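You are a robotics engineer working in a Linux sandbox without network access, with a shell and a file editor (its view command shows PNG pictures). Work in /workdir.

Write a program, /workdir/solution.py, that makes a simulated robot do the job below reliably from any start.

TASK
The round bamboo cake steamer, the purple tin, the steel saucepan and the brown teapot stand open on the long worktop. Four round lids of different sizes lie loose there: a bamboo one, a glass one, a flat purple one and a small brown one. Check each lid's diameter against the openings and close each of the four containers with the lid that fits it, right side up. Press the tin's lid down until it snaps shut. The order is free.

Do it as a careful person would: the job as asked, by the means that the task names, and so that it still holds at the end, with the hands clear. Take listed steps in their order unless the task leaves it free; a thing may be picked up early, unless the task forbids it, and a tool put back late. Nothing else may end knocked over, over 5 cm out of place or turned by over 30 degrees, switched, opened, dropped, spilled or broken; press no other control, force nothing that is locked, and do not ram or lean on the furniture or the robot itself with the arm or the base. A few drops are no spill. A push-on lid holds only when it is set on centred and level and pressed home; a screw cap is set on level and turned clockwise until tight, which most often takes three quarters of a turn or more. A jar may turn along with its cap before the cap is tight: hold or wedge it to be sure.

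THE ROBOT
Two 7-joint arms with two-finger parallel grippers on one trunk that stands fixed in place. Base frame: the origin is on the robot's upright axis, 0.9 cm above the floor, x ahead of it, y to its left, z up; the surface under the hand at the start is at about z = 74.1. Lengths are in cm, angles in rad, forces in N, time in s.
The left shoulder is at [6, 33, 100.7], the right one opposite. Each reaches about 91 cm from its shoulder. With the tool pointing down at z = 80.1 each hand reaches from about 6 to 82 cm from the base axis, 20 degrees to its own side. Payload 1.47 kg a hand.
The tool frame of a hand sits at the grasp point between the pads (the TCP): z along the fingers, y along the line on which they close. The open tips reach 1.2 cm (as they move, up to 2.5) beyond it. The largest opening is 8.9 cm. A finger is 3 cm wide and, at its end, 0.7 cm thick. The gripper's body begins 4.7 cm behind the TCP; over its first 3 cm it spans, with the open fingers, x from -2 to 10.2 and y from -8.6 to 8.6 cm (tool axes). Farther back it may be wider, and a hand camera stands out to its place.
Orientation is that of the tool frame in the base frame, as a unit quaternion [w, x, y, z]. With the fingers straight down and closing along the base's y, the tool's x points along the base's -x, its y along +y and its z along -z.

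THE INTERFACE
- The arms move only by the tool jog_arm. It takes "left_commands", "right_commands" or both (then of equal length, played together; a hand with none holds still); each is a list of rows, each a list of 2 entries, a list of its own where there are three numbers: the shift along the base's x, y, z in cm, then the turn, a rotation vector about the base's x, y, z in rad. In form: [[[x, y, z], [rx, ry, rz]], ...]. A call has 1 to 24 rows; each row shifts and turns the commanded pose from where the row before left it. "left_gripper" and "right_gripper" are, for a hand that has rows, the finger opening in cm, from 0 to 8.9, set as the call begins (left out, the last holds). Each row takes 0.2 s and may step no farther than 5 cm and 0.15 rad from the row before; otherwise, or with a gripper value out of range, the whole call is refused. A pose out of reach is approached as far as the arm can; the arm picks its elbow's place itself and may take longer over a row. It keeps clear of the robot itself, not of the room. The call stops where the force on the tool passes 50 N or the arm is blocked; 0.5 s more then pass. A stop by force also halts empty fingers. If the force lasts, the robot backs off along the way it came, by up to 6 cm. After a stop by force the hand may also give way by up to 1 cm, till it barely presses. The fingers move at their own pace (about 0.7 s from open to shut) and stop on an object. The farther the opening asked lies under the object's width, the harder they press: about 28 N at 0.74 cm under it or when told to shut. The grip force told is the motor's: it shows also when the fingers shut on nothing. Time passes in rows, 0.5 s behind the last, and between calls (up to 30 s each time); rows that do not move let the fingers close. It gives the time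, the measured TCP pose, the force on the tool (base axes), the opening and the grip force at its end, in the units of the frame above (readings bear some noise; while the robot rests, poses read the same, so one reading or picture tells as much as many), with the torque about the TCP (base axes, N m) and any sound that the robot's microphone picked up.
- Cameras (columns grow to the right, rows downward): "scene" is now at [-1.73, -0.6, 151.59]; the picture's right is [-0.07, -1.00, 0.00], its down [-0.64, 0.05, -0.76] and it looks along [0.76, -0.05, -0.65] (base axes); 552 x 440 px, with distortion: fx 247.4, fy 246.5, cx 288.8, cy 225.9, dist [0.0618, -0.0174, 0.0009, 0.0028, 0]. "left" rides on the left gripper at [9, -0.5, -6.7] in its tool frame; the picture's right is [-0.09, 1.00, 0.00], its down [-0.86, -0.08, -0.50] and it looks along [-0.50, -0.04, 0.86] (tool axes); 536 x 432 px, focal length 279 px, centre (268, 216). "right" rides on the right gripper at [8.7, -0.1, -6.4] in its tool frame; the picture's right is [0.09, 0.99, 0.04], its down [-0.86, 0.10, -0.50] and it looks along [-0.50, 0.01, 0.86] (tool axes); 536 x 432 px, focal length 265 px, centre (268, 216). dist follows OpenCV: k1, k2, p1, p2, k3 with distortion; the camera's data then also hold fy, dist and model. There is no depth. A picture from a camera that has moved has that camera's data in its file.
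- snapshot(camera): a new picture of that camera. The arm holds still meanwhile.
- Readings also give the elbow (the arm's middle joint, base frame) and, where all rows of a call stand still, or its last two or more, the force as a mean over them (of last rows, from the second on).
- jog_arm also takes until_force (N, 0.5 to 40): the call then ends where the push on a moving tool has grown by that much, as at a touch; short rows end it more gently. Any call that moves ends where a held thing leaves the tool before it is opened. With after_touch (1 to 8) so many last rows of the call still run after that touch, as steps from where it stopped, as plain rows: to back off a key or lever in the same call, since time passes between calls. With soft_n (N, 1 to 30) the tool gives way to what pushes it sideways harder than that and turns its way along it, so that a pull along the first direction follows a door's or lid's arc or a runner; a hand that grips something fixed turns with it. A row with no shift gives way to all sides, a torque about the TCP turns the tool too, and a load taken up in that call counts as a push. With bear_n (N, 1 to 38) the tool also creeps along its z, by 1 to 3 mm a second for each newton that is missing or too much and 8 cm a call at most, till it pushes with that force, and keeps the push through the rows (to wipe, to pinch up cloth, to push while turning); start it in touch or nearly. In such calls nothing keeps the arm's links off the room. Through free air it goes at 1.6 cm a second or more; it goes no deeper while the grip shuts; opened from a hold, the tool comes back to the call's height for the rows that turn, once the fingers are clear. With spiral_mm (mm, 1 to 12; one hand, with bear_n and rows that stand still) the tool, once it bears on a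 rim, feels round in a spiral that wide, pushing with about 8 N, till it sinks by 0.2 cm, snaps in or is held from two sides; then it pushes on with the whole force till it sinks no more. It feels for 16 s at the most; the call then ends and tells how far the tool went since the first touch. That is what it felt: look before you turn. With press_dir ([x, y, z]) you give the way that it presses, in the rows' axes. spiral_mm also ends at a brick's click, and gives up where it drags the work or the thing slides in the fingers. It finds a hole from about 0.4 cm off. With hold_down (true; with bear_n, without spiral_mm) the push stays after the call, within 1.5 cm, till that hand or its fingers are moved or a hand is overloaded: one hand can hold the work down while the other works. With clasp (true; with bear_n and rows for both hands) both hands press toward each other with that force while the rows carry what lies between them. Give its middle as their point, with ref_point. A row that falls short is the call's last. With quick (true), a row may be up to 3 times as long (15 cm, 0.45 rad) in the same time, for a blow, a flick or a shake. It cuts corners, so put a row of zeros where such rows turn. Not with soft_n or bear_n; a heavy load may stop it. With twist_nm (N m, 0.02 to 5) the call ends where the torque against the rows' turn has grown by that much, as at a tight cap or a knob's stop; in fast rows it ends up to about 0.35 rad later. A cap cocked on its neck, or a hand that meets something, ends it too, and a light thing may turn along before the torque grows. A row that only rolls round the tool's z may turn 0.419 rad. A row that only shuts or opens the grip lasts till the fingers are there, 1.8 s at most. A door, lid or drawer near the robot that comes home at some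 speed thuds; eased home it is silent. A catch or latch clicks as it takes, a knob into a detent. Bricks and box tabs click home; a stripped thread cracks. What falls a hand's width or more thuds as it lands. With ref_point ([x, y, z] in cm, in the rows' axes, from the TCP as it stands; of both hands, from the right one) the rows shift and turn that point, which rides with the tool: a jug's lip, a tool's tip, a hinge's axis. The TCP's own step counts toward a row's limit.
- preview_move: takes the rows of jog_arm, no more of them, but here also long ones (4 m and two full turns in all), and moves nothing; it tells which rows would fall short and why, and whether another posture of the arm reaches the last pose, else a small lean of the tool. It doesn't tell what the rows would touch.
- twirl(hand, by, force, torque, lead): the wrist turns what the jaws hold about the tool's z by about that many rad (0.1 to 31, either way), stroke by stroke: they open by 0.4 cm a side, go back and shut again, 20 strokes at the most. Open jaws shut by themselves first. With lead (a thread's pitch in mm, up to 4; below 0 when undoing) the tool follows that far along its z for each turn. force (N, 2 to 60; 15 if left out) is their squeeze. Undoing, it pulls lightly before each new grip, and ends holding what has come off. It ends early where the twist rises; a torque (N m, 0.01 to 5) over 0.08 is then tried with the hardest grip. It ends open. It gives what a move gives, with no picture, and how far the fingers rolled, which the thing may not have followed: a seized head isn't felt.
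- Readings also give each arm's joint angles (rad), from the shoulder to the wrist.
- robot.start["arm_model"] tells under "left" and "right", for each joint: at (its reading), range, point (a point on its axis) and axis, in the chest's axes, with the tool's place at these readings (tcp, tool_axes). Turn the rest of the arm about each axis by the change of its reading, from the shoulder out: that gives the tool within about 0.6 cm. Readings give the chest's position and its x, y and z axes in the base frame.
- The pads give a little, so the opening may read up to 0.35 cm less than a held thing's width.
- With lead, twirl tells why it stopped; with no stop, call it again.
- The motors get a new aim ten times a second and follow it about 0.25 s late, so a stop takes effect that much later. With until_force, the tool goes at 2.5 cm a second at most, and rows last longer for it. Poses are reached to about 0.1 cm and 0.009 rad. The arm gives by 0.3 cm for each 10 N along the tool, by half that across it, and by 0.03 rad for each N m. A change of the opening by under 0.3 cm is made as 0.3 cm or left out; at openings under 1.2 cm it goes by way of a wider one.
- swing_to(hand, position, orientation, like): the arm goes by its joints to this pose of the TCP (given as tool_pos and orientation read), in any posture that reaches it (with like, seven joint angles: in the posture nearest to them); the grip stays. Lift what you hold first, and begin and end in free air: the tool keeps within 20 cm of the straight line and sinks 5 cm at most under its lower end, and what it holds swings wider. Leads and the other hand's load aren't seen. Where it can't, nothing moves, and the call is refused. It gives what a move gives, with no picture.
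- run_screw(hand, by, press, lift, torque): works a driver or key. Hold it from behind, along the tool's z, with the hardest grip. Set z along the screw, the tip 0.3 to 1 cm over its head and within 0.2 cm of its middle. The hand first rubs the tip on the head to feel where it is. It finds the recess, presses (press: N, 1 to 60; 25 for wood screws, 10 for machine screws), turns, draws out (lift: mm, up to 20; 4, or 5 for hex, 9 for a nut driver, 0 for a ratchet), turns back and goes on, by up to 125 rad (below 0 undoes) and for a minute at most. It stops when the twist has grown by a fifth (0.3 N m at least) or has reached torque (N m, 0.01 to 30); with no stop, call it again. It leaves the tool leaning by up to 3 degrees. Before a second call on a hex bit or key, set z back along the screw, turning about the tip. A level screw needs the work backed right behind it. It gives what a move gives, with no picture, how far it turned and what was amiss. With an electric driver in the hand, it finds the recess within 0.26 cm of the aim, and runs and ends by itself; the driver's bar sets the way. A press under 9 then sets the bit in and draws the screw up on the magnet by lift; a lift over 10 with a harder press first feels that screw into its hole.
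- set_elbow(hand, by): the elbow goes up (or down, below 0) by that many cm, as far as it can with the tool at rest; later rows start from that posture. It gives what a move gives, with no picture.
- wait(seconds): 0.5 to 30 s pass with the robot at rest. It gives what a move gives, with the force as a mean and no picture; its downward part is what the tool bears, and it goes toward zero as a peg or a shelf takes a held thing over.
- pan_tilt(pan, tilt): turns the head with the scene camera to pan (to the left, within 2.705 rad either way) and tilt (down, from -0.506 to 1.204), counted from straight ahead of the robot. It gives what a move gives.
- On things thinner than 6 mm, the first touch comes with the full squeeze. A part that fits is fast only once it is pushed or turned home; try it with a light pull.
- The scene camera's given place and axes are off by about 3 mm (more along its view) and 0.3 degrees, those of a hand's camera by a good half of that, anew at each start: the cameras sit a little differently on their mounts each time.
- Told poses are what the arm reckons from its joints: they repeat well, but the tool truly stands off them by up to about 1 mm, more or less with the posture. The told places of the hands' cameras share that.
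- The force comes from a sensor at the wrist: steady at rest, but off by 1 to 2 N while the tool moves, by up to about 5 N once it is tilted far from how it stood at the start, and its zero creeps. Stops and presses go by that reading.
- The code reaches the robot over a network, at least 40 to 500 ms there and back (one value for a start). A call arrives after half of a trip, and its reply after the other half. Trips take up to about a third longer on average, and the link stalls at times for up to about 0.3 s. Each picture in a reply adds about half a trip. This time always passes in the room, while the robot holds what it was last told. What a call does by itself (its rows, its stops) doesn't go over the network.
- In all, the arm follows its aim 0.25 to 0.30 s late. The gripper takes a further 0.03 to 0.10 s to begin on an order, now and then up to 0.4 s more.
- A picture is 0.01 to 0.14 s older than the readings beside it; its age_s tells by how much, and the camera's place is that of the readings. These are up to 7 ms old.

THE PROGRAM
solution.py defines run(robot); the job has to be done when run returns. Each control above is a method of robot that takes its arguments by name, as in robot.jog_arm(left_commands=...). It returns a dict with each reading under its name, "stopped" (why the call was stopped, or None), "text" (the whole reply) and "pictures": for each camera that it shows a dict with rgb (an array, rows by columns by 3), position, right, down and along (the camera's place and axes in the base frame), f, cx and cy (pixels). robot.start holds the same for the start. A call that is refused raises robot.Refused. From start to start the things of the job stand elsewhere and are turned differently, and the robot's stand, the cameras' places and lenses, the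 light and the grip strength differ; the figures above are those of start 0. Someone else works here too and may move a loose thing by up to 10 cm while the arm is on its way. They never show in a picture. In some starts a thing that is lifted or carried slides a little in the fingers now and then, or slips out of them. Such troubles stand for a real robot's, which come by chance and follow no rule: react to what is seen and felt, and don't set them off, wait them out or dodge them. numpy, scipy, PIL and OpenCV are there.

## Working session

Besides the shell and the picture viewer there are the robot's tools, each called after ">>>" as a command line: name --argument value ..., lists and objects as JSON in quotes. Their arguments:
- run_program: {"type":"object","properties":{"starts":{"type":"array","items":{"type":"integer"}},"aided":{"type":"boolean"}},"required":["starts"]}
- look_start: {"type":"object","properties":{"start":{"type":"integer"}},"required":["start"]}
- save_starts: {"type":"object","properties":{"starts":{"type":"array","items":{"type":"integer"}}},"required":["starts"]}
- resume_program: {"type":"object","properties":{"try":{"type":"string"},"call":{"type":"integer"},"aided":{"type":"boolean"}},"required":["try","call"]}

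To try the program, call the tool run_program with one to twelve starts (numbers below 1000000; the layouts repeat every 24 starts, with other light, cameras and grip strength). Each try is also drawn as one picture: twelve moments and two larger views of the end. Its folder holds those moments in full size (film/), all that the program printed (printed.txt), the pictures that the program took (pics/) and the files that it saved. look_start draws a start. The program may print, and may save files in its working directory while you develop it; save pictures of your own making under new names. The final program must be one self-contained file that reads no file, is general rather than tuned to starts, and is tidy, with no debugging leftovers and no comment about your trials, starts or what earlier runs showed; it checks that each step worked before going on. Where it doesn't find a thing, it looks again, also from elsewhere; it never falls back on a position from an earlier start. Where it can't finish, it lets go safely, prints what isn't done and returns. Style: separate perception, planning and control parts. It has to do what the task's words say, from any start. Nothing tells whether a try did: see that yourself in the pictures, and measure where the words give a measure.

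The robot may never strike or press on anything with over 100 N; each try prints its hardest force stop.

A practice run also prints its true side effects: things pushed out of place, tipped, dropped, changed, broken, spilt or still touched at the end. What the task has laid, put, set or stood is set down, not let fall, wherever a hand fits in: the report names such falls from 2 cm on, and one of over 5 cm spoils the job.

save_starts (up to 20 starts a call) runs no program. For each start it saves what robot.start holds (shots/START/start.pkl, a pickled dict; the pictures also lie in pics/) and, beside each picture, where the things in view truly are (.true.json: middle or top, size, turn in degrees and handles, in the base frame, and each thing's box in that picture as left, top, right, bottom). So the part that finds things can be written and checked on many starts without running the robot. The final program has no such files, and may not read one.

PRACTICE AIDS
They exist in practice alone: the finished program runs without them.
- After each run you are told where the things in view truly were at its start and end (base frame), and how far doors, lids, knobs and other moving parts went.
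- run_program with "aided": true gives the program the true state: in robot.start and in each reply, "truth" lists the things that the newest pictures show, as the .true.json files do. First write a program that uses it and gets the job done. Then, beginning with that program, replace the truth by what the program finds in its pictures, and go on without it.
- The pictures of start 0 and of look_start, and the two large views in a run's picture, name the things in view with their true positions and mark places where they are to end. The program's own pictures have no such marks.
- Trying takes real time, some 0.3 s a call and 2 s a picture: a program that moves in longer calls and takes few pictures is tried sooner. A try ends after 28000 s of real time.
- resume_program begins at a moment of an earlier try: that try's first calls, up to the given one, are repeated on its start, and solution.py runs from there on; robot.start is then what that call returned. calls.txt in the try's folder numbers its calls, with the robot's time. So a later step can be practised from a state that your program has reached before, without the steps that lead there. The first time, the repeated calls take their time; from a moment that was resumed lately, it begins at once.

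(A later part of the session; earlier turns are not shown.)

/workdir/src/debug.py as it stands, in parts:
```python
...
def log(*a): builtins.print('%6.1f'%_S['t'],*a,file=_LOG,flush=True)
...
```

View /workdir/runs/013_start0/film.png

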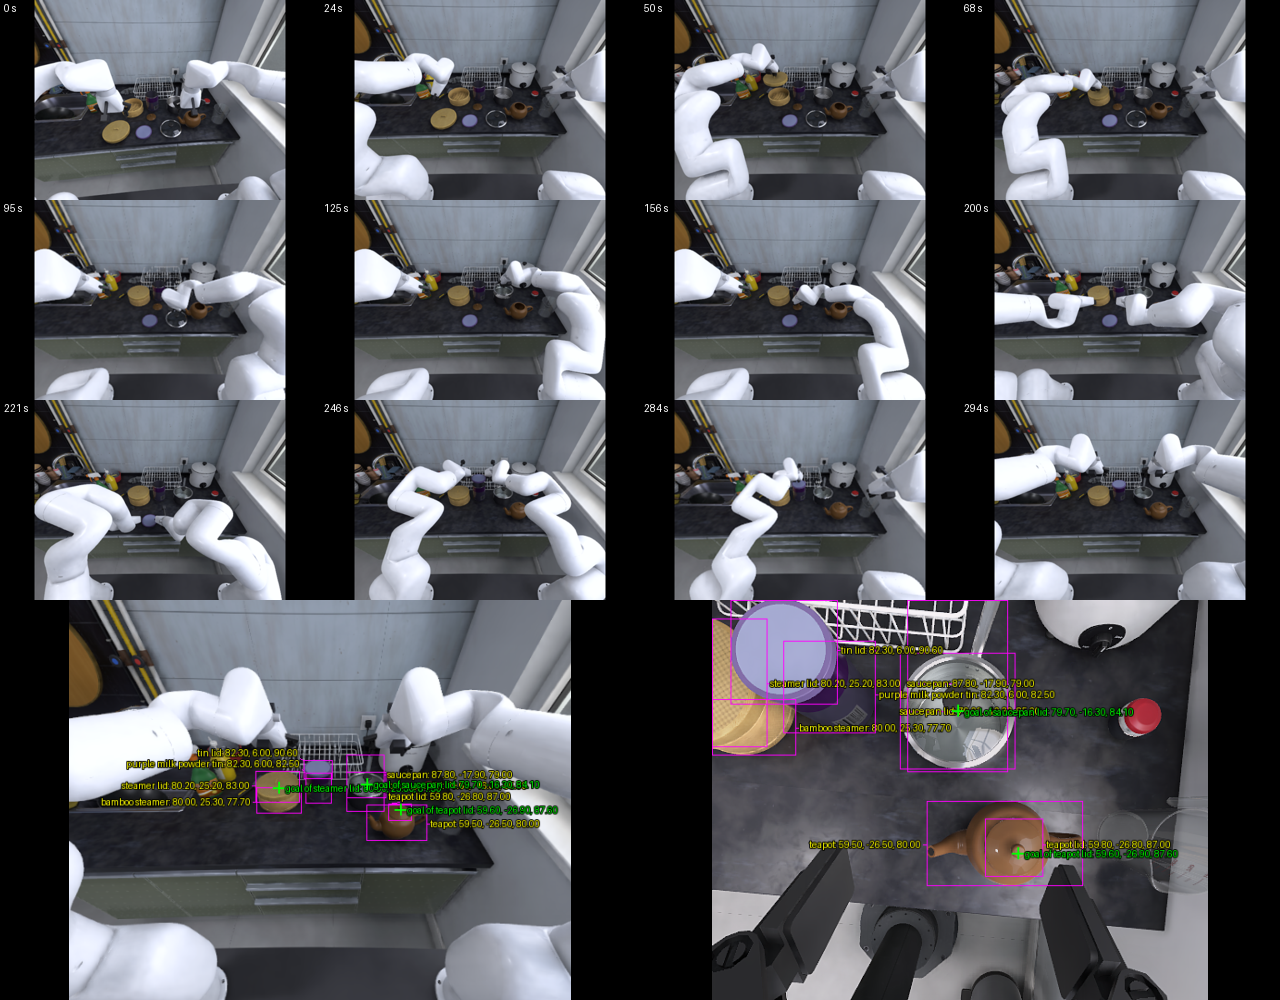

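>>> run_program --starts '[1,2,3,4,5,6,7,10,11,26]' --aided true

```text
start 1: the program ran to its end; ended at 362 s after 260 calls; force stops 0; side effects: none; picture: runs/014_start1/film.png
truly, at the start (base frame, cm): steamer lid middle [51.7, 23.7, 77.0], turned -12.0 degrees; bamboo steamer middle [72.7, 14.0, 78.0], turned -76.0 degrees; purple milk powder tin middle [74.3, -9.7, 82.8], turned -75.0 degrees; teapot lid middle [58.6, -4.8, 76.4], turned -95.0 degrees; teapot middle [43.6, -37.7, 80.3], turned -27.0 degrees; saucepan lid middle [46.4, -17.8, 77.3], turned -95.0 degrees; saucepan middle [78.0, -30.9, 79.3], turned -3.0 degrees; tin lid middle [46.4, 4.3, 75.0], turned -95.0 degrees
truly, at the end (base frame, cm): steamer lid middle [72.8, 13.9, 83.3], turned -16.0 degrees; bamboo steamer middle [72.7, 14.0, 78.0], turned -76.0 degrees; purple milk powder tin middle [74.1, -9.7, 82.8], turned -75.0 degrees; teapot lid middle [44.1, -38.0, 87.3], turned -130.0 degrees; teapot middle [43.6, -37.7, 80.3], turned -27.0 degrees; saucepan lid middle [69.8, -30.4, 85.9], turned -113.0 degrees; saucepan middle [78.0, -30.9, 79.3], turned -3.0 degrees; spray bottle trigger middle [77.8, 46.7, 96.9], turned to -0.0 degrees (shut 0.0, open 20.0); measuring jug middle [56.8, -62.4, 81.6], turned -120.0 degrees; tin lid middle [74.1, -9.7, 90.9], turned -97.0 degrees
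truly, parts that move: spray bottle trigger turns from 0 (shut) to 20 (open) degrees: -0 at the start, -0 to -0 on the way, -0 at the end; top drawer slides from 0 (shut) to 380 (open) mm: 0 at the start, 0 to 0 on the way, 0 at the end; middle drawer slides from 0 (shut) to 380 (open) mm: 0 at the start, 0 to 0 on the way, 0 at the end; right sink cupboard door turns from 0 (shut) to 88 (open) degrees: 0 at the start, 0 to 0 on the way, 0 at the end; dish soap pump slides from 0 (shut) to 13 (open) mm: -0 at the start, -0 to -0 on the way, -0 at the end; food cupboard door turns from 0 (shut) to 88 (open) degrees: 0 at the start, 0 to 0 on the way, 0 at the end; rice cooker heat dial turns from 210 (shut) to 0 (open) degrees: 210 at the start, 210 to 210 on the way, 210 at the end; dial turns from 0 (shut) to 355 (open) degrees: 0 at the start, 0 to 0 on the way, 0 at the end
Closing the steamer, attempt 1: a pose was out of reach.
Closing the teapot, attempt 1: the lid does not lie level in its seat.
All four containers are closed.

start 2: the program ran to its end; ended at 347 s after 258 calls; force stops 0; side effects: none; picture: runs/014_start2/film.png
truly, at the start (base frame, cm): steamer lid middle [51.5, 33.4, 78.1], turned -177.0 degrees; bamboo steamer middle [75.5, 28.2, 79.1], turned -68.0 degrees; purple milk powder tin middle [79.1, 10.3, 83.9], turned -92.0 degrees; teapot lid middle [66.0, 11.3, 77.5], turned -87.0 degrees; teapot middle [57.5, -23.0, 81.4], turned -79.0 degrees; saucepan lid middle [55.0, -6.4, 78.4], turned -86.0 degrees; saucepan middle [89.6, -14.4, 80.4], turned 5.0 degrees; tin lid middle [51.6, 15.5, 76.1], turned -86.0 degrees
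truly, at the end (base frame, cm): steamer lid middle [75.5, 28.4, 84.4], turned 176.0 degrees; bamboo steamer middle [75.5, 28.2, 79.1], turned -68.0 degrees; purple milk powder tin middle [79.3, 10.3, 83.9], turned -92.0 degrees; teapot lid middle [57.6, -23.1, 88.4], turned -126.0 degrees; teapot middle [57.6, -23.0, 81.4], turned -78.0 degrees; saucepan lid middle [81.3, -15.0, 87.0], turned -12.0 degrees; saucepan middle [89.6, -14.4, 80.4], turned 5.0 degrees; measuring jug middle [68.4, -45.2, 82.8], turned -32.0 degrees
truly, parts that move: top drawer slides from 0 (shut) to 380 (open) mm: 0 at the start, 0 to 0 on the way, 0 at the end; middle drawer slides from 0 (shut) to 380 (open) mm: -0 at the start, -0 to -0 on the way, -0 at the end; right sink cupboard door turns from 0 (shut) to 88 (open) degrees: 0 at the start, 0 to 0 on the way, 0 at the end; dish soap pump slides from 0 (shut) to 13 (open) mm: -0 at the start, -0 to -0 on the way, -0 at the end; food cupboard door turns from 0 (shut) to 88 (open) degrees: 0 at the start, 0 to 0 on the way, 0 at the end; rice cooker heat dial turns from 210 (shut) to 0 (open) degrees: 210 at the start, 210 to 210 on the way, 210 at the end; dial turns from 0 (shut) to 355 (open) degrees: 0 at the start, 0 to 0 on the way, 0 at the end
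All four containers are closed.

start 3: the program ran to its end; ended at 549 s after 337 calls; force stops 0; side effects: steamer lid was dropped, not set down; steamer lid was not pressed home; picture: runs/014_start3/film.png
truly, at the start (base frame, cm): steamer lid middle [40.6, 48.4, 77.0], turned 5.0 degrees; bamboo steamer middle [67.9, 31.1, 78.0], turned -74.0 degrees; purple milk powder tin middle [75.7, 8.7, 82.9], turned 94.0 degrees; teapot lid middle [59.5, 12.8, 76.5], turned 176.0 degrees; teapot middle [51.0, -22.6, 80.4], turned -72.0 degrees; saucepan lid middle [49.0, -5.0, 77.4], turned -84.0 degrees; saucepan middle [85.0, -9.3, 79.3], turned -1.0 degrees; tin lid middle [44.6, 16.6, 75.1], turned -84.0 degrees
truly, at the end (base frame, cm): steamer lid middle [67.9, 30.9, 83.4], turned -2.0 degrees; bamboo steamer middle [67.9, 31.1, 78.0], turned -75.0 degrees; purple milk powder tin middle [75.6, 8.7, 82.9], turned 94.0 degrees; teapot lid middle [51.1, -23.0, 87.4], turned 147.0 degrees; teapot middle [51.0, -22.6, 80.4], turned -72.0 degrees; saucepan lid middle [76.6, -9.1, 86.0], turned -8.0 degrees; saucepan middle [85.0, -9.3, 79.3], turned -1.0 degrees; measuring jug middle [64.4, -39.3, 81.7], turned -92.0 degrees; tin lid middle [75.6, 8.7, 91.0], turned -82.0 degrees; spray bottle trigger middle [58.9, 68.4, 97.0], turned to -0.0 degrees (shut 0.0, open 20.0); dish soap pump middle [76.8, 66.1, 95.0], slid to -0.0 (shut 0.0, open 1.3); blunt wok scraper middle [64.0, 49.6, 75.4], turned 21.0 degrees; dial middle [83.7, -45.6, 79.2], turned to 0.0 degrees (shut 0.0, open 355.0); spray bottle middle [59.0, 64.7, 88.0], turned -88.0 degrees; rice cooker heat dial middle [91.6, -31.4, 79.7], turned to 210.0 degrees (shut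 210.0, open 0.0); kitchen timer middle [83.7, -45.6, 76.2], turned -66.0 degrees
truly, parts that move: spray bottle trigger turns from 0 (shut) to 20 (open) degrees: -0 at the start, -0 to -0 on the way, -0 at the end; dish soap pump slides from 0 (shut) to 13 (open) mm: -0 at the start, -0 to -0 on the way, -0 at the end; right sink cupboard door turns from 0 (shut) to 88 (open) degrees: 0 at the start, 0 to 0 on the way, 0 at the end; top drawer slides from 0 (shut) to 380 (open) mm: 0 at the start, 0 to 0 on the way, 0 at the end; dial turns from 0 (shut) to 355 (open) degrees: 0 at the start, 0 to 0 on the way, 0 at the end; rice cooker heat dial turns from 210 (shut) to 0 (open) degrees: 210 at the start, 210 to 210 on the way, 210 at the end; middle drawer slides from 0 (shut) to 380 (open) mm: 0 at the start, 0 to 0 on the way, 0 at the end; food cupboard door turns from 0 (shut) to 88 (open) degrees: 0 at the start, 0 to 0 on the way, 0 at the end
Closing the steamer, attempt 1: stopped in row 9 (left hand): the held thing left the tool; the commanded pose is now the measured one.
Closing the steamer, attempt 2: the lid or its container is not to be seen.
Closing the steamer, attempt 3: the lid or its container is not to be seen.
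Closing the steamer, attempt 4: the lid or its container is not to be seen.
Closing the steamer, attempt 5: the lid or its container is not to be seen.
Not done: closing the steamer.

start 4: the program ran to its end; ended at 339 s after 236 calls; force stops 0; side effects: none; picture: runs/014_start4/film.png
truly, at the start (base frame, cm): steamer lid middle [51.4, 32.4, 78.5], turned 10.0 degrees; bamboo steamer middle [74.9, 16.3, 79.5], turned -97.0 degrees; purple milk powder tin middle [76.7, -5.1, 84.4], turned -93.0 degrees; teapot lid middle [64.6, -1.2, 78.0], turned 77.0 degrees; teapot middle [49.0, -35.9, 81.9], turned -77.0 degrees; saucepan lid middle [50.1, -15.8, 78.9], turned -93.0 degrees; saucepan middle [83.3, -24.9, 80.9], turned -16.0 degrees; tin lid middle [49.2, 6.3, 76.6], turned -93.0 degrees
truly, at the end (base frame, cm): steamer lid middle [75.0, 16.2, 84.9], turned -14.0 degrees; bamboo steamer middle [74.9, 16.3, 79.5], turned -97.0 degrees; purple milk powder tin middle [76.7, -5.1, 84.4], turned -93.0 degrees; teapot lid middle [49.1, -36.3, 88.9], turned 50.0 degrees; teapot middle [49.0, -35.9, 81.9], turned -77.0 degrees; saucepan lid middle [75.3, -22.6, 87.5], turned -53.0 degrees; saucepan middle [83.3, -24.9, 80.9], turned -16.0 degrees; measuring jug middle [59.7, -55.2, 83.2], turned -59.0 degrees
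truly, parts that move: top drawer slides from 0 (shut) to 380 (open) mm: 0 at the start, 0 to 0 on the way, 0 at the end; spray bottle trigger turns from 0 (shut) to 20 (open) degrees: -0 at the start, -0 to -0 on the way, -0 at the end; right sink cupboard door turns from 0 (shut) to 88 (open) degrees: 0 at the start, 0 to 0 on the way, 0 at the end; dish soap pump slides from 0 (shut) to 13 (open) mm: -0 at the start, -0 to -0 on the way, -0 at the end; middle drawer slides from 0 (shut) to 380 (open) mm: 0 at the start, 0 to 0 on the way, 0 at the end; food cupboard door turns from 0 (shut) to 88 (open) degrees: 0 at the start, 0 to 0 on the way, 0 at the end; rice cooker heat dial turns from 210 (shut) to 0 (open) degrees: 210 at the start, 210 to 210 on the way, 210 at the end; dial turns from 0 (shut) to 355 (open) degrees: 0 at the start, 0 to 0 on the way, 0 at the end
Closing the tin, attempt 1: a pose was out of reach.
All four containers are closed.

start 5: the program ran to its end; ended at 574 s after 374 calls; force stops 0; side effects: none; picture: runs/014_start5/film.png
truly, at the start (base frame, cm): steamer lid middle [50.4, 27.6, 77.9], turned -91.0 degrees; bamboo steamer middle [74.5, 16.3, 78.9], turned -88.0 degrees; purple milk powder tin middle [74.6, -6.6, 83.7], turned 152.0 degrees; teapot lid middle [60.7, -1.7, 77.3], turned -91.0 degrees; teapot middle [49.5, -36.0, 81.2], turned -103.0 degrees; saucepan lid middle [49.4, -15.4, 78.2], turned -91.0 degrees; saucepan middle [82.5, -25.2, 80.2], turned -2.0 degrees; tin lid middle [47.9, 6.6, 75.9], turned -91.0 degrees
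truly, at the end (base frame, cm): steamer lid middle [74.6, 16.0, 84.2], turned -14.0 degrees; bamboo steamer middle [74.5, 16.3, 78.9], turned -88.0 degrees; purple milk powder tin middle [79.1, -2.7, 83.7], turned 152.0 degrees; teapot lid middle [49.4, -36.3, 88.2], turned -129.0 degrees; teapot middle [49.6, -36.0, 81.2], turned -105.0 degrees; saucepan lid middle [74.0, -25.3, 86.8], turned -108.0 degrees; saucepan middle [82.4, -25.3, 80.2], turned -1.0 degrees; measuring jug middle [58.1, -59.5, 82.6], turned -132.0 degrees
truly, parts that move: top drawer slides from 0 (shut) to 380 (open) mm: 0 at the start, 0 to 0 on the way, 0 at the end; spray bottle trigger turns from 0 (shut) to 20 (open) degrees: -0 at the start, -0 to -0 on the way, -0 at the end; middle drawer slides from 0 (shut) to 380 (open) mm: 0 at the start, 0 to 0 on the way, 0 at the end; right sink cupboard door turns from 0 (shut) to 88 (open) degrees: 0 at the start, 0 to 0 on the way, 0 at the end; dish soap pump slides from 0 (shut) to 13 (open) mm: -0 at the start, -0 to -0 on the way, -0 at the end; food cupboard door turns from 0 (shut) to 88 (open) degrees: 0 at the start, 0 to 0 on the way, 0 at the end; rice cooker heat dial turns from 210 (shut) to 0 (open) degrees: 210 at the start, 210 to 210 on the way, 210 at the end; dial turns from 0 (shut) to 355 (open) degrees: 0 at the start, 0 to 0 on the way, 0 at the end
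Closing the saucepan, attempt 1: the lid does not go into its seat.
All four containers are closed.

start 6: the program ran to its end; ended at 475 s after 364 calls; force stops 0; side effects: none; picture: runs/014_start6/film.png
truly, at the start (base frame, cm): steamer lid middle [46.3, 41.6, 78.3], turned 100.0 degrees; bamboo steamer middle [72.7, 23.0, 79.3], turned -77.0 degrees; purple milk powder tin middle [74.4, -1.2, 84.1], turned 5.0 degrees; teapot lid middle [61.1, 3.9, 77.7], turned -87.0 degrees; teapot middle [54.7, -29.8, 81.6], turned -101.0 degrees; saucepan lid middle [50.8, -10.6, 78.6], turned -87.0 degrees; saucepan middle [82.2, -18.5, 80.6], turned -5.0 degrees; tin lid middle [47.8, 11.3, 76.3], turned -87.0 degrees
truly, at the end (base frame, cm): steamer lid middle [72.7, 23.2, 84.6], turned 171.0 degrees; bamboo steamer middle [72.8, 23.1, 79.3], turned -77.0 degrees; purple milk powder tin middle [74.4, -1.2, 84.1], turned 5.0 degrees; teapot lid middle [54.9, -30.3, 88.6], turned -124.0 degrees; teapot middle [54.7, -29.8, 81.6], turned -101.0 degrees; saucepan lid middle [73.8, -17.7, 87.3], turned -103.0 degrees; saucepan middle [82.2, -18.5, 80.6], turned -5.0 degrees; measuring jug middle [62.6, -54.0, 83.0], turned -131.0 degrees; blunt wok scraper middle [71.4, 41.6, 76.7], turned -6.0 degrees; dial middle [80.0, -46.8, 80.5], turned to 0.0 degrees (shut 0.0, open 355.0); dish soap pump middle [88.3, 59.7, 96.3], slid to -0.0 (shut 0.0, open 1.3); tin lid middle [74.4, -1.2, 92.2], turned -87.0 degrees; spray bottle middle [72.9, 61.7, 89.2], turned -125.0 degrees; kitchen timer middle [80.0, -46.8, 77.4], turned -37.0 degrees; rice cooker heat dial middle [91.5, -39.8, 80.9], turned to 210.0 degrees (shut 210.0, open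 0.0); rice cooker lid middle [104.5, -39.2, 97.2], turned -87.0 degrees
truly, parts that move: top drawer slides from 0 (shut) to 380 (open) mm: 0 at the start, 0 to 0 on the way, 0 at the end; right sink cupboard door turns from 0 (shut) to 88 (open) degrees: 0 at the start, 0 to 0 on the way, 0 at the end; dish soap pump slides from 0 (shut) to 13 (open) mm: -0 at the start, -0 to -0 on the way, -0 at the end; dial turns from 0 (shut) to 355 (open) degrees: 0 at the start, 0 to 0 on the way, 0 at the end; rice cooker heat dial turns from 210 (shut) to 0 (open) degrees: 210 at the start, 210 to 210 on the way, 210 at the end; middle drawer slides from 0 (shut) to 380 (open) mm: 0 at the start, 0 to 0 on the way, 0 at the end; food cupboard door turns from 0 (shut) to 88 (open) degrees: 0 at the start, 0 to 0 on the way, 0 at the end
Closing the steamer, attempt 1: stopped in row 12 (left hand): the held thing left the tool; the commanded pose is now the measured one.
Closing the steamer, attempt 2: the lid or its container is not to be seen.
Closing the steamer, attempt 3: the lid or its container is not to be seen.
Closing the steamer, attempt 4: the lid or its container is not to be seen.
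Closing the steamer, attempt 5: the lid or its container is not to be seen.
Not done: closing the steamer.

start 7: the program ran to its end; ended at 518 s after 322 calls; force stops 0; side effects: none; picture: runs/014_start7/film.png
truly, at the start (base frame, cm): steamer lid middle [43.7, 36.7, 78.0], turned 12.0 degrees; bamboo steamer middle [71.2, 19.4, 79.0], turned -102.0 degrees; purple milk powder tin middle [73.1, -1.1, 83.9], turned -89.0 degrees; teapot lid middle [58.1, 0.5, 77.5], turned -89.0 degrees; teapot middle [47.3, -34.6, 81.4], turned -76.0 degrees; saucepan lid middle [47.4, -13.7, 78.4], turned -89.0 degrees; saucepan middle [79.3, -22.3, 80.3], turned -2.0 degrees; tin lid middle [44.9, 8.2, 76.1], turned -89.0 degrees
truly, at the end (base frame, cm): steamer lid middle [71.3, 19.2, 84.4], turned -12.0 degrees; bamboo steamer middle [71.2, 19.4, 79.0], turned -102.0 degrees; purple milk powder tin middle [73.1, -1.2, 83.9], turned -89.0 degrees; teapot lid middle [47.4, -35.0, 88.4], turned -137.0 degrees; teapot middle [47.3, -34.6, 81.4], turned -76.0 degrees; saucepan lid middle [70.8, -22.1, 87.0], turned -56.0 degrees; saucepan middle [79.2, -22.3, 80.3], turned -2.0 degrees; measuring jug middle [54.6, -57.9, 82.7], turned -130.0 degrees; spray bottle middle [72.2, 51.6, 88.9], turned -142.0 degrees; blunt wok scraper middle [72.4, 35.6, 76.4], turned -8.0 degrees
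truly, parts that move: dish soap pump slides from 0 (shut) to 13 (open) mm: -0 at the start, -0 to -0 on the way, -0 at the end; top drawer slides from 0 (shut) to 380 (open) mm: 0 at the start, 0 to 0 on the way, 0 at the end; right sink cupboard door turns from 0 (shut) to 88 (open) degrees: 0 at the start, 0 to 0 on the way, 0 at the end; middle drawer slides from 0 (shut) to 380 (open) mm: 0 at the start, 0 to 0 on the way, 0 at the end; food cupboard door turns from 0 (shut) to 88 (open) degrees: 0 at the start, 0 to 0 on the way, 0 at the end; rice cooker heat dial turns from 210 (shut) to 0 (open) degrees: 210 at the start, 210 to 210 on the way, 210 at the end; dial turns from 0 (shut) to 355 (open) degrees: 0 at the start, 0 to 0 on the way, 0 at the end
All four containers are closed.

start 10: the program ran to its end; ended at 393 s after 275 calls; force stops 0; side effects: none; picture: runs/014_start10/film.png
truly, at the start (base frame, cm): steamer lid middle [54.2, 35.5, 76.6], turned 123.0 degrees; bamboo steamer middle [79.5, 14.1, 77.6], turned -83.0 degrees; purple milk powder tin middle [78.2, -4.2, 82.5], turned -17.0 degrees; teapot lid middle [64.7, -3.8, 76.1], turned -94.0 degrees; teapot middle [46.2, -44.3, 80.0], turned -95.0 degrees; saucepan lid middle [52.8, -17.0, 77.0], turned -94.0 degrees; saucepan middle [85.4, -27.2, 78.9], turned -13.0 degrees; tin lid middle [52.2, 5.0, 74.7], turned -94.0 degrees
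truly, at the end (base frame, cm): steamer lid middle [79.7, 14.0, 83.0], turned 166.0 degrees; bamboo steamer middle [79.5, 14.1, 77.6], turned -83.0 degrees; purple milk powder tin middle [78.1, -4.1, 82.5], turned -17.0 degrees; teapot lid middle [46.2, -44.8, 87.0], turned -152.0 degrees; teapot middle [46.2, -44.3, 80.0], turned -95.0 degrees; saucepan lid middle [77.4, -25.2, 85.7], turned -31.0 degrees; saucepan middle [85.4, -27.2, 78.9], turned -14.0 degrees; spray bottle trigger middle [82.1, 46.7, 96.6], turned to -0.0 degrees (shut 0.0, open 20.0); measuring jug middle [63.3, -58.9, 81.3], turned -82.0 degrees
truly, parts that move: spray bottle trigger turns from 0 (shut) to 20 (open) degrees: -0 at the start, -0 to -0 on the way, -0 at the end; top drawer slides from 0 (shut) to 380 (open) mm: 0 at the start, 0 to 0 on the way, 0 at the end; right sink cupboard door turns from 0 (shut) to 88 (open) degrees: 0 at the start, 0 to 0 on the way, 0 at the end; middle drawer slides from 0 (shut) to 380 (open) mm: 0 at the start, 0 to 0 on the way, 0 at the end; food cupboard door turns from 0 (shut) to 88 (open) degrees: 0 at the start, 0 to 0 on the way, 0 at the end; rice cooker heat dial turns from 210 (shut) to 0 (open) degrees: 210 at the start, 210 to 210 on the way, 210 at the end; dial turns from 0 (shut) to 355 (open) degrees: 0 at the start, 0 to 0 on the way, 0 at the end
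Closing the tin, attempt 1: the arms cannot carry the lid there.
All four containers are closed.

start 11: the program ran to its end; ended at 353 s after 253 calls; force stops 0; side effects: none; picture: runs/014_start11/film.png
truly, at the start (base frame, cm): steamer lid middle [53.7, 34.4, 77.9], turned 130.0 degrees; bamboo steamer middle [78.0, 15.2, 78.9], turned -104.0 degrees; purple milk powder tin middle [81.2, -2.2, 83.7], turned 174.0 degrees; teapot lid middle [66.7, -0.7, 77.3], turned -179.0 degrees; teapot middle [53.3, -36.8, 81.3], turned -111.0 degrees; saucepan lid middle [52.3, -15.9, 78.2], turned -94.0 degrees; saucepan middle [85.8, -25.8, 80.2], turned -7.0 degrees; tin lid middle [51.8, 6.2, 75.9], turned -94.0 degrees
truly, at the end (base frame, cm): steamer lid middle [78.2, 15.2, 84.2], turned 166.0 degrees; bamboo steamer middle [78.0, 15.2, 78.9], turned -104.0 degrees; purple milk powder tin middle [81.1, -2.3, 83.7], turned 174.0 degrees; teapot lid middle [53.2, -37.2, 88.2], turned 148.0 degrees; teapot middle [53.3, -36.8, 81.3], turned -111.0 degrees; saucepan lid middle [77.2, -24.9, 86.9], turned -20.0 degrees; saucepan middle [85.5, -25.8, 80.2], turned -7.0 degrees; spray bottle trigger middle [74.6, 50.0, 97.8], turned to -0.0 degrees (shut 0.0, open 20.0); measuring jug middle [55.7, -60.0, 82.6], turned -123.0 degrees
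truly, parts that move: spray bottle trigger turns from 0 (shut) to 20 (open) degrees: -0 at the start, -0 to -0 on the way, -0 at the end; top drawer slides from 0 (shut) to 380 (open) mm: 0 at the start, 0 to 0 on the way, 0 at the end; right sink cupboard door turns from 0 (shut) to 88 (open) degrees: 0 at the start, 0 to 0 on the way, 0 at the end; dish soap pump slides from 0 (shut) to 13 (open) mm: -0 at the start, -0 to -0 on the way, -0 at the end; middle drawer slides from 0 (shut) to 380 (open) mm: 0 at the start, 0 to 0 on the way, 0 at the end; dial turns from 0 (shut) to 355 (open) degrees: 0 at the start, 0 to 0 on the way, 0 at the end; rice cooker heat dial turns from 210 (shut) to 0 (open) degrees: 210 at the start, 210 to 210 on the way, 210 at the end; food cupboard door turns from 0 (shut) to 88 (open) degrees: 0 at the start, 0 to 0 on the way, 0 at the end
All four containers are closed.

start 26: the program ran to its end; ended at 990 s after 743 calls; force stops 0; side effects: none; picture: runs/014_start26/film.png
truly, at the start (base frame, cm): steamer lid middle [51.5, 33.4, 78.1], turned -177.0 degrees; bamboo steamer middle [75.5, 28.2, 79.1], turned -68.0 degrees; purple milk powder tin middle [79.1, 10.3, 83.9], turned -92.0 degrees; teapot lid middle [66.0, 11.3, 77.5], turned -87.0 degrees; teapot middle [57.5, -23.0, 81.4], turned -79.0 degrees; saucepan lid middle [55.0, -6.4, 78.4], turned -86.0 degrees; saucepan middle [89.6, -14.4, 80.4], turned 5.0 degrees; tin lid middle [51.6, 15.5, 76.1], turned -86.0 degrees
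truly, at the end (base frame, cm): steamer lid middle [75.6, 28.1, 84.4], turned 176.0 degrees; bamboo steamer middle [75.5, 28.2, 79.1], turned -68.0 degrees; purple milk powder tin middle [79.1, 10.3, 83.9], turned -92.0 degrees; teapot lid middle [57.6, -23.4, 88.4], turned -125.0 degrees; teapot middle [57.5, -23.0, 81.4], turned -79.0 degrees; saucepan lid middle [81.0, -15.3, 87.0], turned -68.0 degrees; saucepan middle [89.4, -14.6, 80.4], turned 5.0 degrees; measuring jug middle [68.4, -45.2, 82.8], turned -32.0 degrees
truly, parts that move: top drawer slides from 0 (shut) to 380 (open) mm: 0 at the start, 0 to 0 on the way, 0 at the end; middle drawer slides from 0 (shut) to 380 (open) mm: -0 at the start, -0 to -0 on the way, -0 at the end; right sink cupboard door turns from 0 (shut) to 88 (open) degrees: 0 at the start, 0 to 0 on the way, 0 at the end; dish soap pump slides from 0 (shut) to 13 (open) mm: -0 at the start, -0 to -0 on the way, -0 at the end; food cupboard door turns from 0 (shut) to 88 (open) degrees: 0 at the start, 0 to 0 on the way, 0 at the end; rice cooker heat dial turns from 210 (shut) to 0 (open) degrees: 210 at the start, 210 to 210 on the way, 210 at the end; dial turns from 0 (shut) to 355 (open) degrees: 0 at the start, 0 to 0 on the way, 0 at the end
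Closing the steamer, attempt 1: stopped in row 6 (left hand): the held thing left the tool; the commanded pose is now the measured one.
Closing the saucepan, attempt 1: the lid does not go into its seat.
Closing the saucepan, attempt 2: stopped in row 6 (right hand): the held thing left the tool; the commanded pose is now the measured one.
Closing the saucepan, attempt 3: the lid does not go into its seat.
Closing the saucepan, attempt 4: the lid does not go into its seat.
All four containers are closed.
```

```bash
cd /workdir && cat > lg.sh <<'E'
#!/bin/sh
for r in "$@"; do echo "=== $r"; grep -E 'MOVED|!!|SEAT|CHECK|PRINT [^T]|Trace|Error' runs/$r/log.txt | grep -v 'snap None' | cut -c1-${W:-170}; done
E
chmod +x lg.sh; ./lg.sh 014_start1 014_start2 014_start3 014_start4 014_start5
```

```text
=== 014_start1
  48.7 !! jog_arm None None ['left hand out of reach, approached as far as the arm can: row 8 (row 8: the arm is stretched; short by 2.7 cm and 0.0 rad)'] place<close
  48.7 PRINT Closing the steamer, attempt 1: a pose was out of reach.
  74.4 MOVED steamer lid [51.7, 23.5, 80.8] [51.6, 23.6, 77.0] tilt 0 yaw -14.0 -15.0 survey<close
 123.5 SEAT bamboo lid True believed [ 0.07 -0.04 -0.01] true [ 0.1  -0.1   6.33] 0
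 130.6 CHECK bamboo lid True lean 0.2 dz 0.00 true [ 0.1 -0.1  6.3] 0
 180.8 SEAT glass lid True believed [0.07 0.01 0.13] true [0.27 0.04 8.88] 0
 185.4 MOVED saucepan lid [69.9, -30.4, 86.2] [69.8, -30.4, 85.9] tilt 0 yaw -113.0 -113.0 is_seated<is_seated
 187.5 CHECK glass lid True lean 1.0 dz -0.04 true [0.17 0.04 8.58] 0
 245.2 SEAT brown lid True believed [ 0.07 -0.03  0.19] true [ 0.14 -0.12 10.92] 0
 253.0 CHECK brown lid False lean 3.2 dz 0.39 true [ 0.14 -0.12 10.92] 0
 253.0 PRINT Closing the teapot, attempt 1: the lid does not lie level in its seat.
 259.9 CHECK brown lid True lean 3.0 dz 0.40 true [ 0.14 -0.12 10.92] 0
 326.1 SEAT purple lid True believed [ 0.06 -0.04 -0.07] true [ 0.  0. 16.] 0
 337.6 CHECK purple lid True lean 0.5 dz -0.03 true [ 0.  0. 16.] 0
 361.4 PRINT All four containers are closed.
=== 014_start2
  71.0 SEAT bamboo lid True believed [0.03 0.05 0.08] true [0.   0.2  6.33] 0
  78.2 CHECK bamboo lid True lean 0.3 dz 0.03 true [0.   0.2  6.33] 0
 131.7 SEAT glass lid True believed [0.03 0.03 0.06] true [0.05 0.1  8.58] 0
 138.3 CHECK glass lid True lean 0.2 dz 0.04 true [0.05 0.1  8.58] 0
 186.8 SEAT brown lid False believed [-0.04  0.02  3.54] true [ 0.02  0.29 14.45] 0
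 200.5 SEAT brown lid False believed [-0.05  0.07  3.51] true [-0.08  0.19 14.35] 0
 214.1 SEAT brown lid False believed [-0.05 -0.03  3.43] true [-0.08  0.19 14.32] 0
 233.6 SEAT brown lid True believed [0.05 0.08 0.01] true [-0.08  0.19 10.92] 0
 239.9 CHECK brown lid True lean 0.9 dz 0.10 true [-0.08  0.29 10.92] 0
 305.8 SEAT purple lid True believed [ 0.02 -0.    0.21] true [ 0.    0.   16.07] 0
 322.4 CHECK purple lid True lean 0.6 dz 0.37 true [ 0.  0. 16.] 0
 346.1 PRINT All four containers are closed.
=== 014_start3
  33.2 MOVED steamer lid [40.6, 48.4, 77.0] [41.5, 53.9, 77.0] tilt 0 yaw 5.0 7.0 approach<pick_up
  82.9 !! jog_arm thud stopped in row 9 (left hand): the held thing left the tool; the commanded pose is now the measured one [] lower_onto<lower_onto
  82.9 PRINT Closing the steamer, attempt 1: stopped in row 9 (left hand): the held thing left the tool; the commanded pose is now the measured one.
 105.6 MOVED steamer lid [68.0, 30.9, 99.1] [67.9, 30.9, 83.4] tilt 0 yaw -2.0 -2.0 survey<close
 125.3 PRINT Closing the steamer, attempt 2: the lid or its container is not to be seen.
 150.2 PRINT Closing the steamer, attempt 3: the lid or its container is not to be seen.
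 174.2 PRINT Closing the steamer, attempt 4: the lid or its container is not to be seen.
 197.7 PRINT Closing the steamer, attempt 5: the lid or its container is not to be seen.
 285.4 SEAT glass lid True believed [0.07 0.09 0.11] true [-0.02  0.12  8.62] 0
 293.3 CHECK glass lid True lean 0.3 dz 0.08 true [-0.02  0.12  8.62] 0
 375.6 SEAT brown lid True believed [ 0.07  0.02 -0.06] true [-0.02 -0.02 10.95] 0
 383.4 CHECK brown lid True lean 1.4 dz -0.20 true [-0.02 -0.02 10.95] 0
 481.6 SEAT purple lid True believed [ 0.03  0.05 -0.01] true [ 0.  -0.1 16. ] 0
 500.0 CHECK purple lid True lean 0.5 dz -0.21 true [-0.1 -0.1 16. ] 0
 547.2 PRINT Not done: closing the steamer.
=== 014_start4
  73.3 SEAT bamboo lid True believed [ 0.03  0.08 -0.01] true [ 0.1  -0.1   6.33] 0
  80.4 CHECK bamboo lid True lean 0.7 dz -0.06 true [ 0.1  -0.1   6.33] 0
 133.8 SEAT glass lid True believed [0.07 0.02 0.01] true [ 0.04 -0.07  8.58] 0
 140.8 CHECK glass lid True lean 0.2 dz 0.03 true [ 0.04 -0.07  8.58] 0
 159.3 MOVED teapot lid [64.6, -1.2, 78.0] [61.2, -5.8, 78.0] tilt 0 yaw 77.0 82.0 approach<pick_up
 210.9 SEAT brown lid True believed [ 0.03  0.02 -0.03] true [ 0.01 -0.01 10.92] 0
 217.8 CHECK brown lid True lean 0.6 dz -0.14 true [ 0.01 -0.01 10.92] 0
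 288.3 SEAT purple lid True believed [ 0.05  0.04 -0.07] true [ 0.  0. 16.] 0
 298.4 !! jog_arm None None ['right hand out of reach, approached as far as the arm can: row 1 (row 1: the arm is stretched; short by 0.5 cm and 0.017 rad)'] travel<trave
 298.4 PRINT Closing the tin, attempt 1: a pose was out of reach.
 316.0 CHECK purple lid True lean 0.4 dz -0.05 true [-0.1  0.1 16. ] 0
 338.1 PRINT All four containers are closed.
=== 014_start5
  80.6 SEAT bamboo lid True believed [-0.   -0.1   0.01] true [ 0.1  -0.3   6.33] 0
  88.4 CHECK bamboo lid True lean 0.5 dz -0.02 true [ 0.1  -0.3   6.33] 0
 147.5 SEAT glass lid False believed [0.03 0.08 0.93] true [-0.12 -0.63 12.08] 6
 170.6 SEAT glass lid False believed [0.01 0.06 1.06] true [-0.02 -0.55 12.08] 6
 193.6 SEAT glass lid False believed [ 0.08 -0.02  1.32] true [-0.02 -0.55 12.18] 9
 216.3 SEAT glass lid False believed [ 0.02 -0.01  1.28] true [-0.32 -0.65 12.28] 11
 239.2 SEAT glass lid False believed [-0.01  0.16  1.16] true [-0.12 -0.75 12.28] 12
 262.0 SEAT glass lid False believed [ 0.09 -0.16  1.13] true [-0.12 -0.55 12.18] 9
 284.7 SEAT glass lid False believed [ 0.04 -0.1   1.34] true [-0.12 -0.65 12.28] 11
 284.7 PRINT Closing the saucepan, attempt 1: the lid does not go into its seat.
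 306.7 MOVED saucepan lid [73.9, -25.8, 90.5] [50.0, -14.0, 78.2] tilt 0 yaw -93.0 -98.0 survey<close
 361.7 SEAT glass lid True believed [ 0.08 -0.    0.14] true [-0.02 -0.15  8.62] 0
 369.3 CHECK glass lid True lean 0.2 dz 0.11 true [-0.02 -0.15  8.62] 0
 385.9 MOVED purple milk powder tin [74.6, -6.6, 83.7] [79.1, -2.7, 83.7] tilt 0 yaw 152.0 152.0 approach<pick_up
 446.9 SEAT brown lid True believed [ 0.11 -0.01 -0.17] true [-0.1   0.09 10.92] 0
 455.5 CHECK brown lid True lean 0.5 dz -0.22 true [-0.1   0.09 10.92] 0
 531.2 SEAT purple lid True believed [ 0.06 -0.   -0.01] true [ 0.   -0.1  16.03] 0
 544.4 CHECK purple lid True lean 0.1 dz -0.09 true [ 0.  0. 16.] 0
 572.5 PRINT All four containers are closed.
```

```bash
cd /workdir && ./lg.sh 014_start6 014_start7 014_start10 014_start11 014_start26 | grep -v 'CHECK.*True'
```

```text
=== 014_start6
  60.2 !! jog_arm None stopped in row 12 (left hand): the held thing left the tool; the commanded pose is now the measured one [] lower_onto<lower_onto
  60.2 PRINT Closing the steamer, attempt 1: stopped in row 12 (left hand): the held thing left the tool; the commanded pose is now the measured one.
  81.2 MOVED steamer lid [72.8, 23.0, 99.6] [72.7, 23.2, 84.6] tilt 0 yaw 171.0 171.0 survey<close
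  95.2 PRINT Closing the steamer, attempt 2: the lid or its container is not to be seen.
 112.6 PRINT Closing the steamer, attempt 3: the lid or its container is not to be seen.
 130.7 PRINT Closing the steamer, attempt 4: the lid or its container is not to be seen.
 150.8 PRINT Closing the steamer, attempt 5: the lid or its container is not to be seen.
 220.0 SEAT glass lid True believed [-0.06  0.03  0.38] true [-0.16  0.13  8.95] 2
 225.9 MOVED saucepan lid [73.7, -17.6, 87.6] [73.8, -17.7, 87.3] tilt 0 yaw -103.0 -103.0 is_seated<is_seated
 336.7 SEAT brown lid True believed [ 0.05 -0.01 -0.14] true [-0.02 -0.01 11.02] 2
 341.4 MOVED teapot lid [54.6, -30.2, 88.7] [54.9, -30.3, 88.6] tilt 0 yaw -126.0 -124.0 is_seated<is_seated
 421.2 SEAT purple lid True believed [0.03 0.04 0.05] true [ 0.  -0.1 16.1] 0
 475.0 PRINT Not done: closing the steamer.
=== 014_start7
  84.8 SEAT bamboo lid True believed [ 0.04 -0.05 -0.03] true [ 0.1  -0.2   6.33] 0
 157.0 SEAT glass lid True believed [ 0.04 -0.01  0.05] true [-0.12  0.07  8.68] 0
 228.5 SEAT brown lid False believed [ 0.1   0.02 -0.12] true [ 0.1   0.09 10.95] 0
 253.7 SEAT brown lid False believed [ 0.01 -0.02 -0.13] true [ 0.    0.09 10.95] 0
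 278.8 SEAT brown lid False believed [ 0.06 -0.01 -0.12] true [ 0.    0.09 10.95] 0
 303.9 SEAT brown lid False believed [ 0.03  0.02 -0.12] true [ 0.    0.09 10.95] 0
 329.4 SEAT brown lid False believed [0.   0.03 0.01] true [ 0.    0.09 10.95] 0
 354.6 SEAT brown lid False believed [0.07 0.02 0.01] true [ 0.    0.09 10.95] 0
 380.0 SEAT brown lid True believed [ 0.07 -0.07 -0.04] true [ 0.   -0.01 10.95] 0
 472.4 SEAT purple lid True believed [ 0.04 -0.02 -0.02] true [ 0.  0. 16.] 0
 516.0 PRINT All four containers are closed.
=== 014_start10
  73.9 SEAT bamboo lid True believed [ 0.04 -0.    0.04] true [ 0.2  -0.1   6.33] 0
  99.7 MOVED saucepan lid [52.8, -17.0, 77.0] [50.0, -25.9, 77.0] tilt 0 yaw -94.0 -96.0 approach<pick_up
 153.2 SEAT glass lid True believed [0.06 0.05 0.15] true [0.16 0.08 8.72] 0
 218.6 SEAT brown lid True believed [ 0.05 -0.07 -0.  ] true [ 0.03 -0.   10.95] 0
 266.9 !! jog_arm None None ["right hand out of reach, approached as far as the arm can: row 20 (row 20: the arm can't take that pose from this posture; short by 0.0 cm a
 267.8 !! jog_arm None None ["right hand out of reach, approached as far as the arm can: row 1 (row 1: the arm can't take that pose from this posture; short by 0.7 cm and
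 268.8 !! jog_arm None None ["right hand out of reach, approached as far as the arm can: row 1 (row 1: the arm can't take that pose from this posture; short by 0.6 cm and
 269.8 !! jog_arm None None ["right hand out of reach, approached as far as the arm can: row 1 (row 1: the arm can't take that pose from this posture; short by 0.5 cm and
 269.8 PRINT Closing the tin, attempt 1: the arms cannot carry the lid there.
 270.7 !! jog_arm None None ["right hand out of reach, approached as far as the arm can: row 1 (row 1: the arm can't take that pose from this posture; short by 0.7 cm and
 271.6 !! jog_arm None None ["right hand out of reach, approached as far as the arm can: row 1 (row 1: the arm can't take that pose from this posture; short by 0.5 cm and
 272.5 !! jog_arm None None ["right hand out of reach, approached as far as the arm can: row 1 (row 1: the arm can't take that pose from this posture; short by 0.7 cm and
 273.4 !! jog_arm None None ["right hand out of reach, approached as far as the arm can: row 1 (row 1: the arm can't take that pose from this posture; short by 0.3 cm and
 275.2 !! jog_arm thud None [] let_go<let_go
 292.7 MOVED tin lid [52.3, 4.9, 78.4] [52.2, 7.0, 74.7] tilt 0 yaw -94.0 -94.0 approach<pick_up
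 353.6 SEAT purple lid True believed [ 0.01 -0.01 -0.16] true [ 0.  -0.1 16. ] 0
 392.4 PRINT All four containers are closed.
=== 014_start11
  68.3 SEAT bamboo lid True believed [0.06 0.01 0.25] true [0.2  0.   6.33] 0
  94.2 MOVED saucepan lid [52.3, -15.9, 78.2] [58.3, -19.9, 78.2] tilt 0 yaw -94.0 -94.0 approach<pick_up
 147.7 SEAT glass lid True believed [-0.02  0.    0.29] true [-0.19 -0.18  8.95] 1
 152.9 MOVED saucepan lid [77.1, -24.9, 87.2] [77.2, -24.9, 86.9] tilt 0 yaw -20.0 -20.0 is_seated<is_seated
 238.7 SEAT brown lid True believed [ 0.06  0.   -0.09] true [ 0.04 -0.03 10.92] 0
 313.9 SEAT purple lid True believed [ 0.06 -0.07 -0.03] true [ 0.   0.  16.1] 0
 352.4 PRINT All four containers are closed.
=== 014_start26
  53.2 !! jog_arm None stopped in row 6 (left hand): the held thing left the tool; the commanded pose is now the measured one [] pick_up<close
  53.2 PRINT Closing the steamer, attempt 1: stopped in row 6 (left hand): the held thing left the tool; the commanded pose is now the measured one.
  61.5 MOVED steamer lid [51.6, 33.2, 78.1] [51.7, 32.8, 78.1] tilt 0 yaw -177.0 -178.0 survey<close
 109.8 SEAT bamboo lid True believed [0.07 0.01 0.07] true [ 0.1  -0.1   6.33] 0
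 170.9 SEAT glass lid False believed [-0.02  0.09  0.97] true [-0.15 -0.   12.05] 7
 190.9 SEAT glass lid False believed [0.04 0.14 0.82] true [-0.15  0.1  12.25] 6
 212.4 SEAT glass lid False believed [ 0.08 -0.05  0.82] true [-0.35  0.6  12.25] 6
 232.7 SEAT glass lid False believed [ 0.07 -0.05  0.88] true [-0.15  0.59 12.15] 6
 252.1 SEAT glass lid False believed [-0.04  0.14  1.05] true [-0.15  0.19 12.15] 8
 274.3 SEAT glass lid False believed [-0.07  0.13  1.16] true [-0.25  0.29 12.25] 10
 294.2 SEAT glass lid False believed [-0.08  0.18  1.3 ] true [-0.35  0.39 12.45] 12
 294.2 PRINT Closing the saucepan, attempt 1: the lid does not go into its seat.
 315.3 MOVED saucepan lid [80.8, -14.7, 90.9] [56.4, 0.3, 78.4] tilt 0 yaw -13.0 -13.0 survey<close
 341.0 !! jog_arm None stopped in row 6 (right hand): the held thing left the tool; the commanded pose is now the measured one [] pick_up<close
 341.0 PRINT Closing the saucepan, attempt 2: stopped in row 6 (right hand): the held thing left the tool; the commanded pose is now the measured one.
 400.5 SEAT glass lid False believed [-0.01  0.02  0.44] true [ 0.15 -0.31 12.15] 3
 419.9 SEAT glass lid False believed [ 0.02 -0.13  0.86] true [-0.05 -0.31 12.35] 7
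 439.5 SEAT glass lid False believed [ 0.01 -0.07  0.89] true [ 0.05 -0.31 12.25] 7
 459.7 SEAT glass lid False believed [ 0.08 -0.03  1.19] true [-0.25 -0.51 12.35] 13
 479.4 SEAT glass lid False believed [ 0.07 -0.17  1.33] true [ 0.05 -0.61 12.35] 13
 498.4 SEAT glass lid False believed [-0.12  0.03  1.14] true [-0.15 -0.71 12.35] 16
 517.4 SEAT glass lid False believed [ 0.08 -0.07  1.23] true [ 0.14 -0.43 12.35] 10
 517.4 PRINT Closing the saucepan, attempt 3: the lid does not go into its seat.
 538.5 MOVED saucepan lid [81.2, -15.8, 90.8] [56.6, -0.4, 78.4] tilt 0 yaw -32.0 -36.0 survey<close
 586.4 SEAT glass lid False believed [0.06 0.06 0.63] true [ 0.14 -0.33 12.15] 4
 607.5 SEAT glass lid False believed [ 0.1  -0.16  1.06] true [ 0.04 -0.43 12.25] 9
 626.4 SEAT glass lid False believed [ 0.02 -0.1   1.14] true [ 0.04 -0.33 12.25] 9
 645.6 SEAT glass lid False believed [ 0.   -0.08  1.09] true [ 0.04 -0.43 12.35] 9
 665.0 SEAT glass lid False believed [ 0.04 -0.12  1.32] true [-0.06 -0.33 12.25] 13
 684.8 SEAT glass lid False believed [0.   0.06 1.34] true [-0.16 -0.63 12.25] 15
 703.7 SEAT glass lid False believed [ 0.15 -0.07  1.36] true [ 0.04 -0.43 12.25] 11
 703.7 PRINT Closing the saucepan, attempt 4: the lid does not go into its seat.
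 727.0 MOVED saucepan lid [81.1, -15.8, 90.7] [56.5, -1.1, 78.4] tilt 0 yaw -49.0 -50.0 survey<close
 785.7 SEAT glass lid True believed [-0.02  0.01  0.03] true [-0.06  0.07  8.65] 0
 845.0 SEAT brown lid True believed [ 0.1   0.01 -0.28] true [ 0.02 -0.01 10.92] 0
 951.1 SEAT purple lid True believed [0.04 0.07 0.02] true [ 0.    0.   16.07] 0
 988.9 PRINT All four containers are closed.
```

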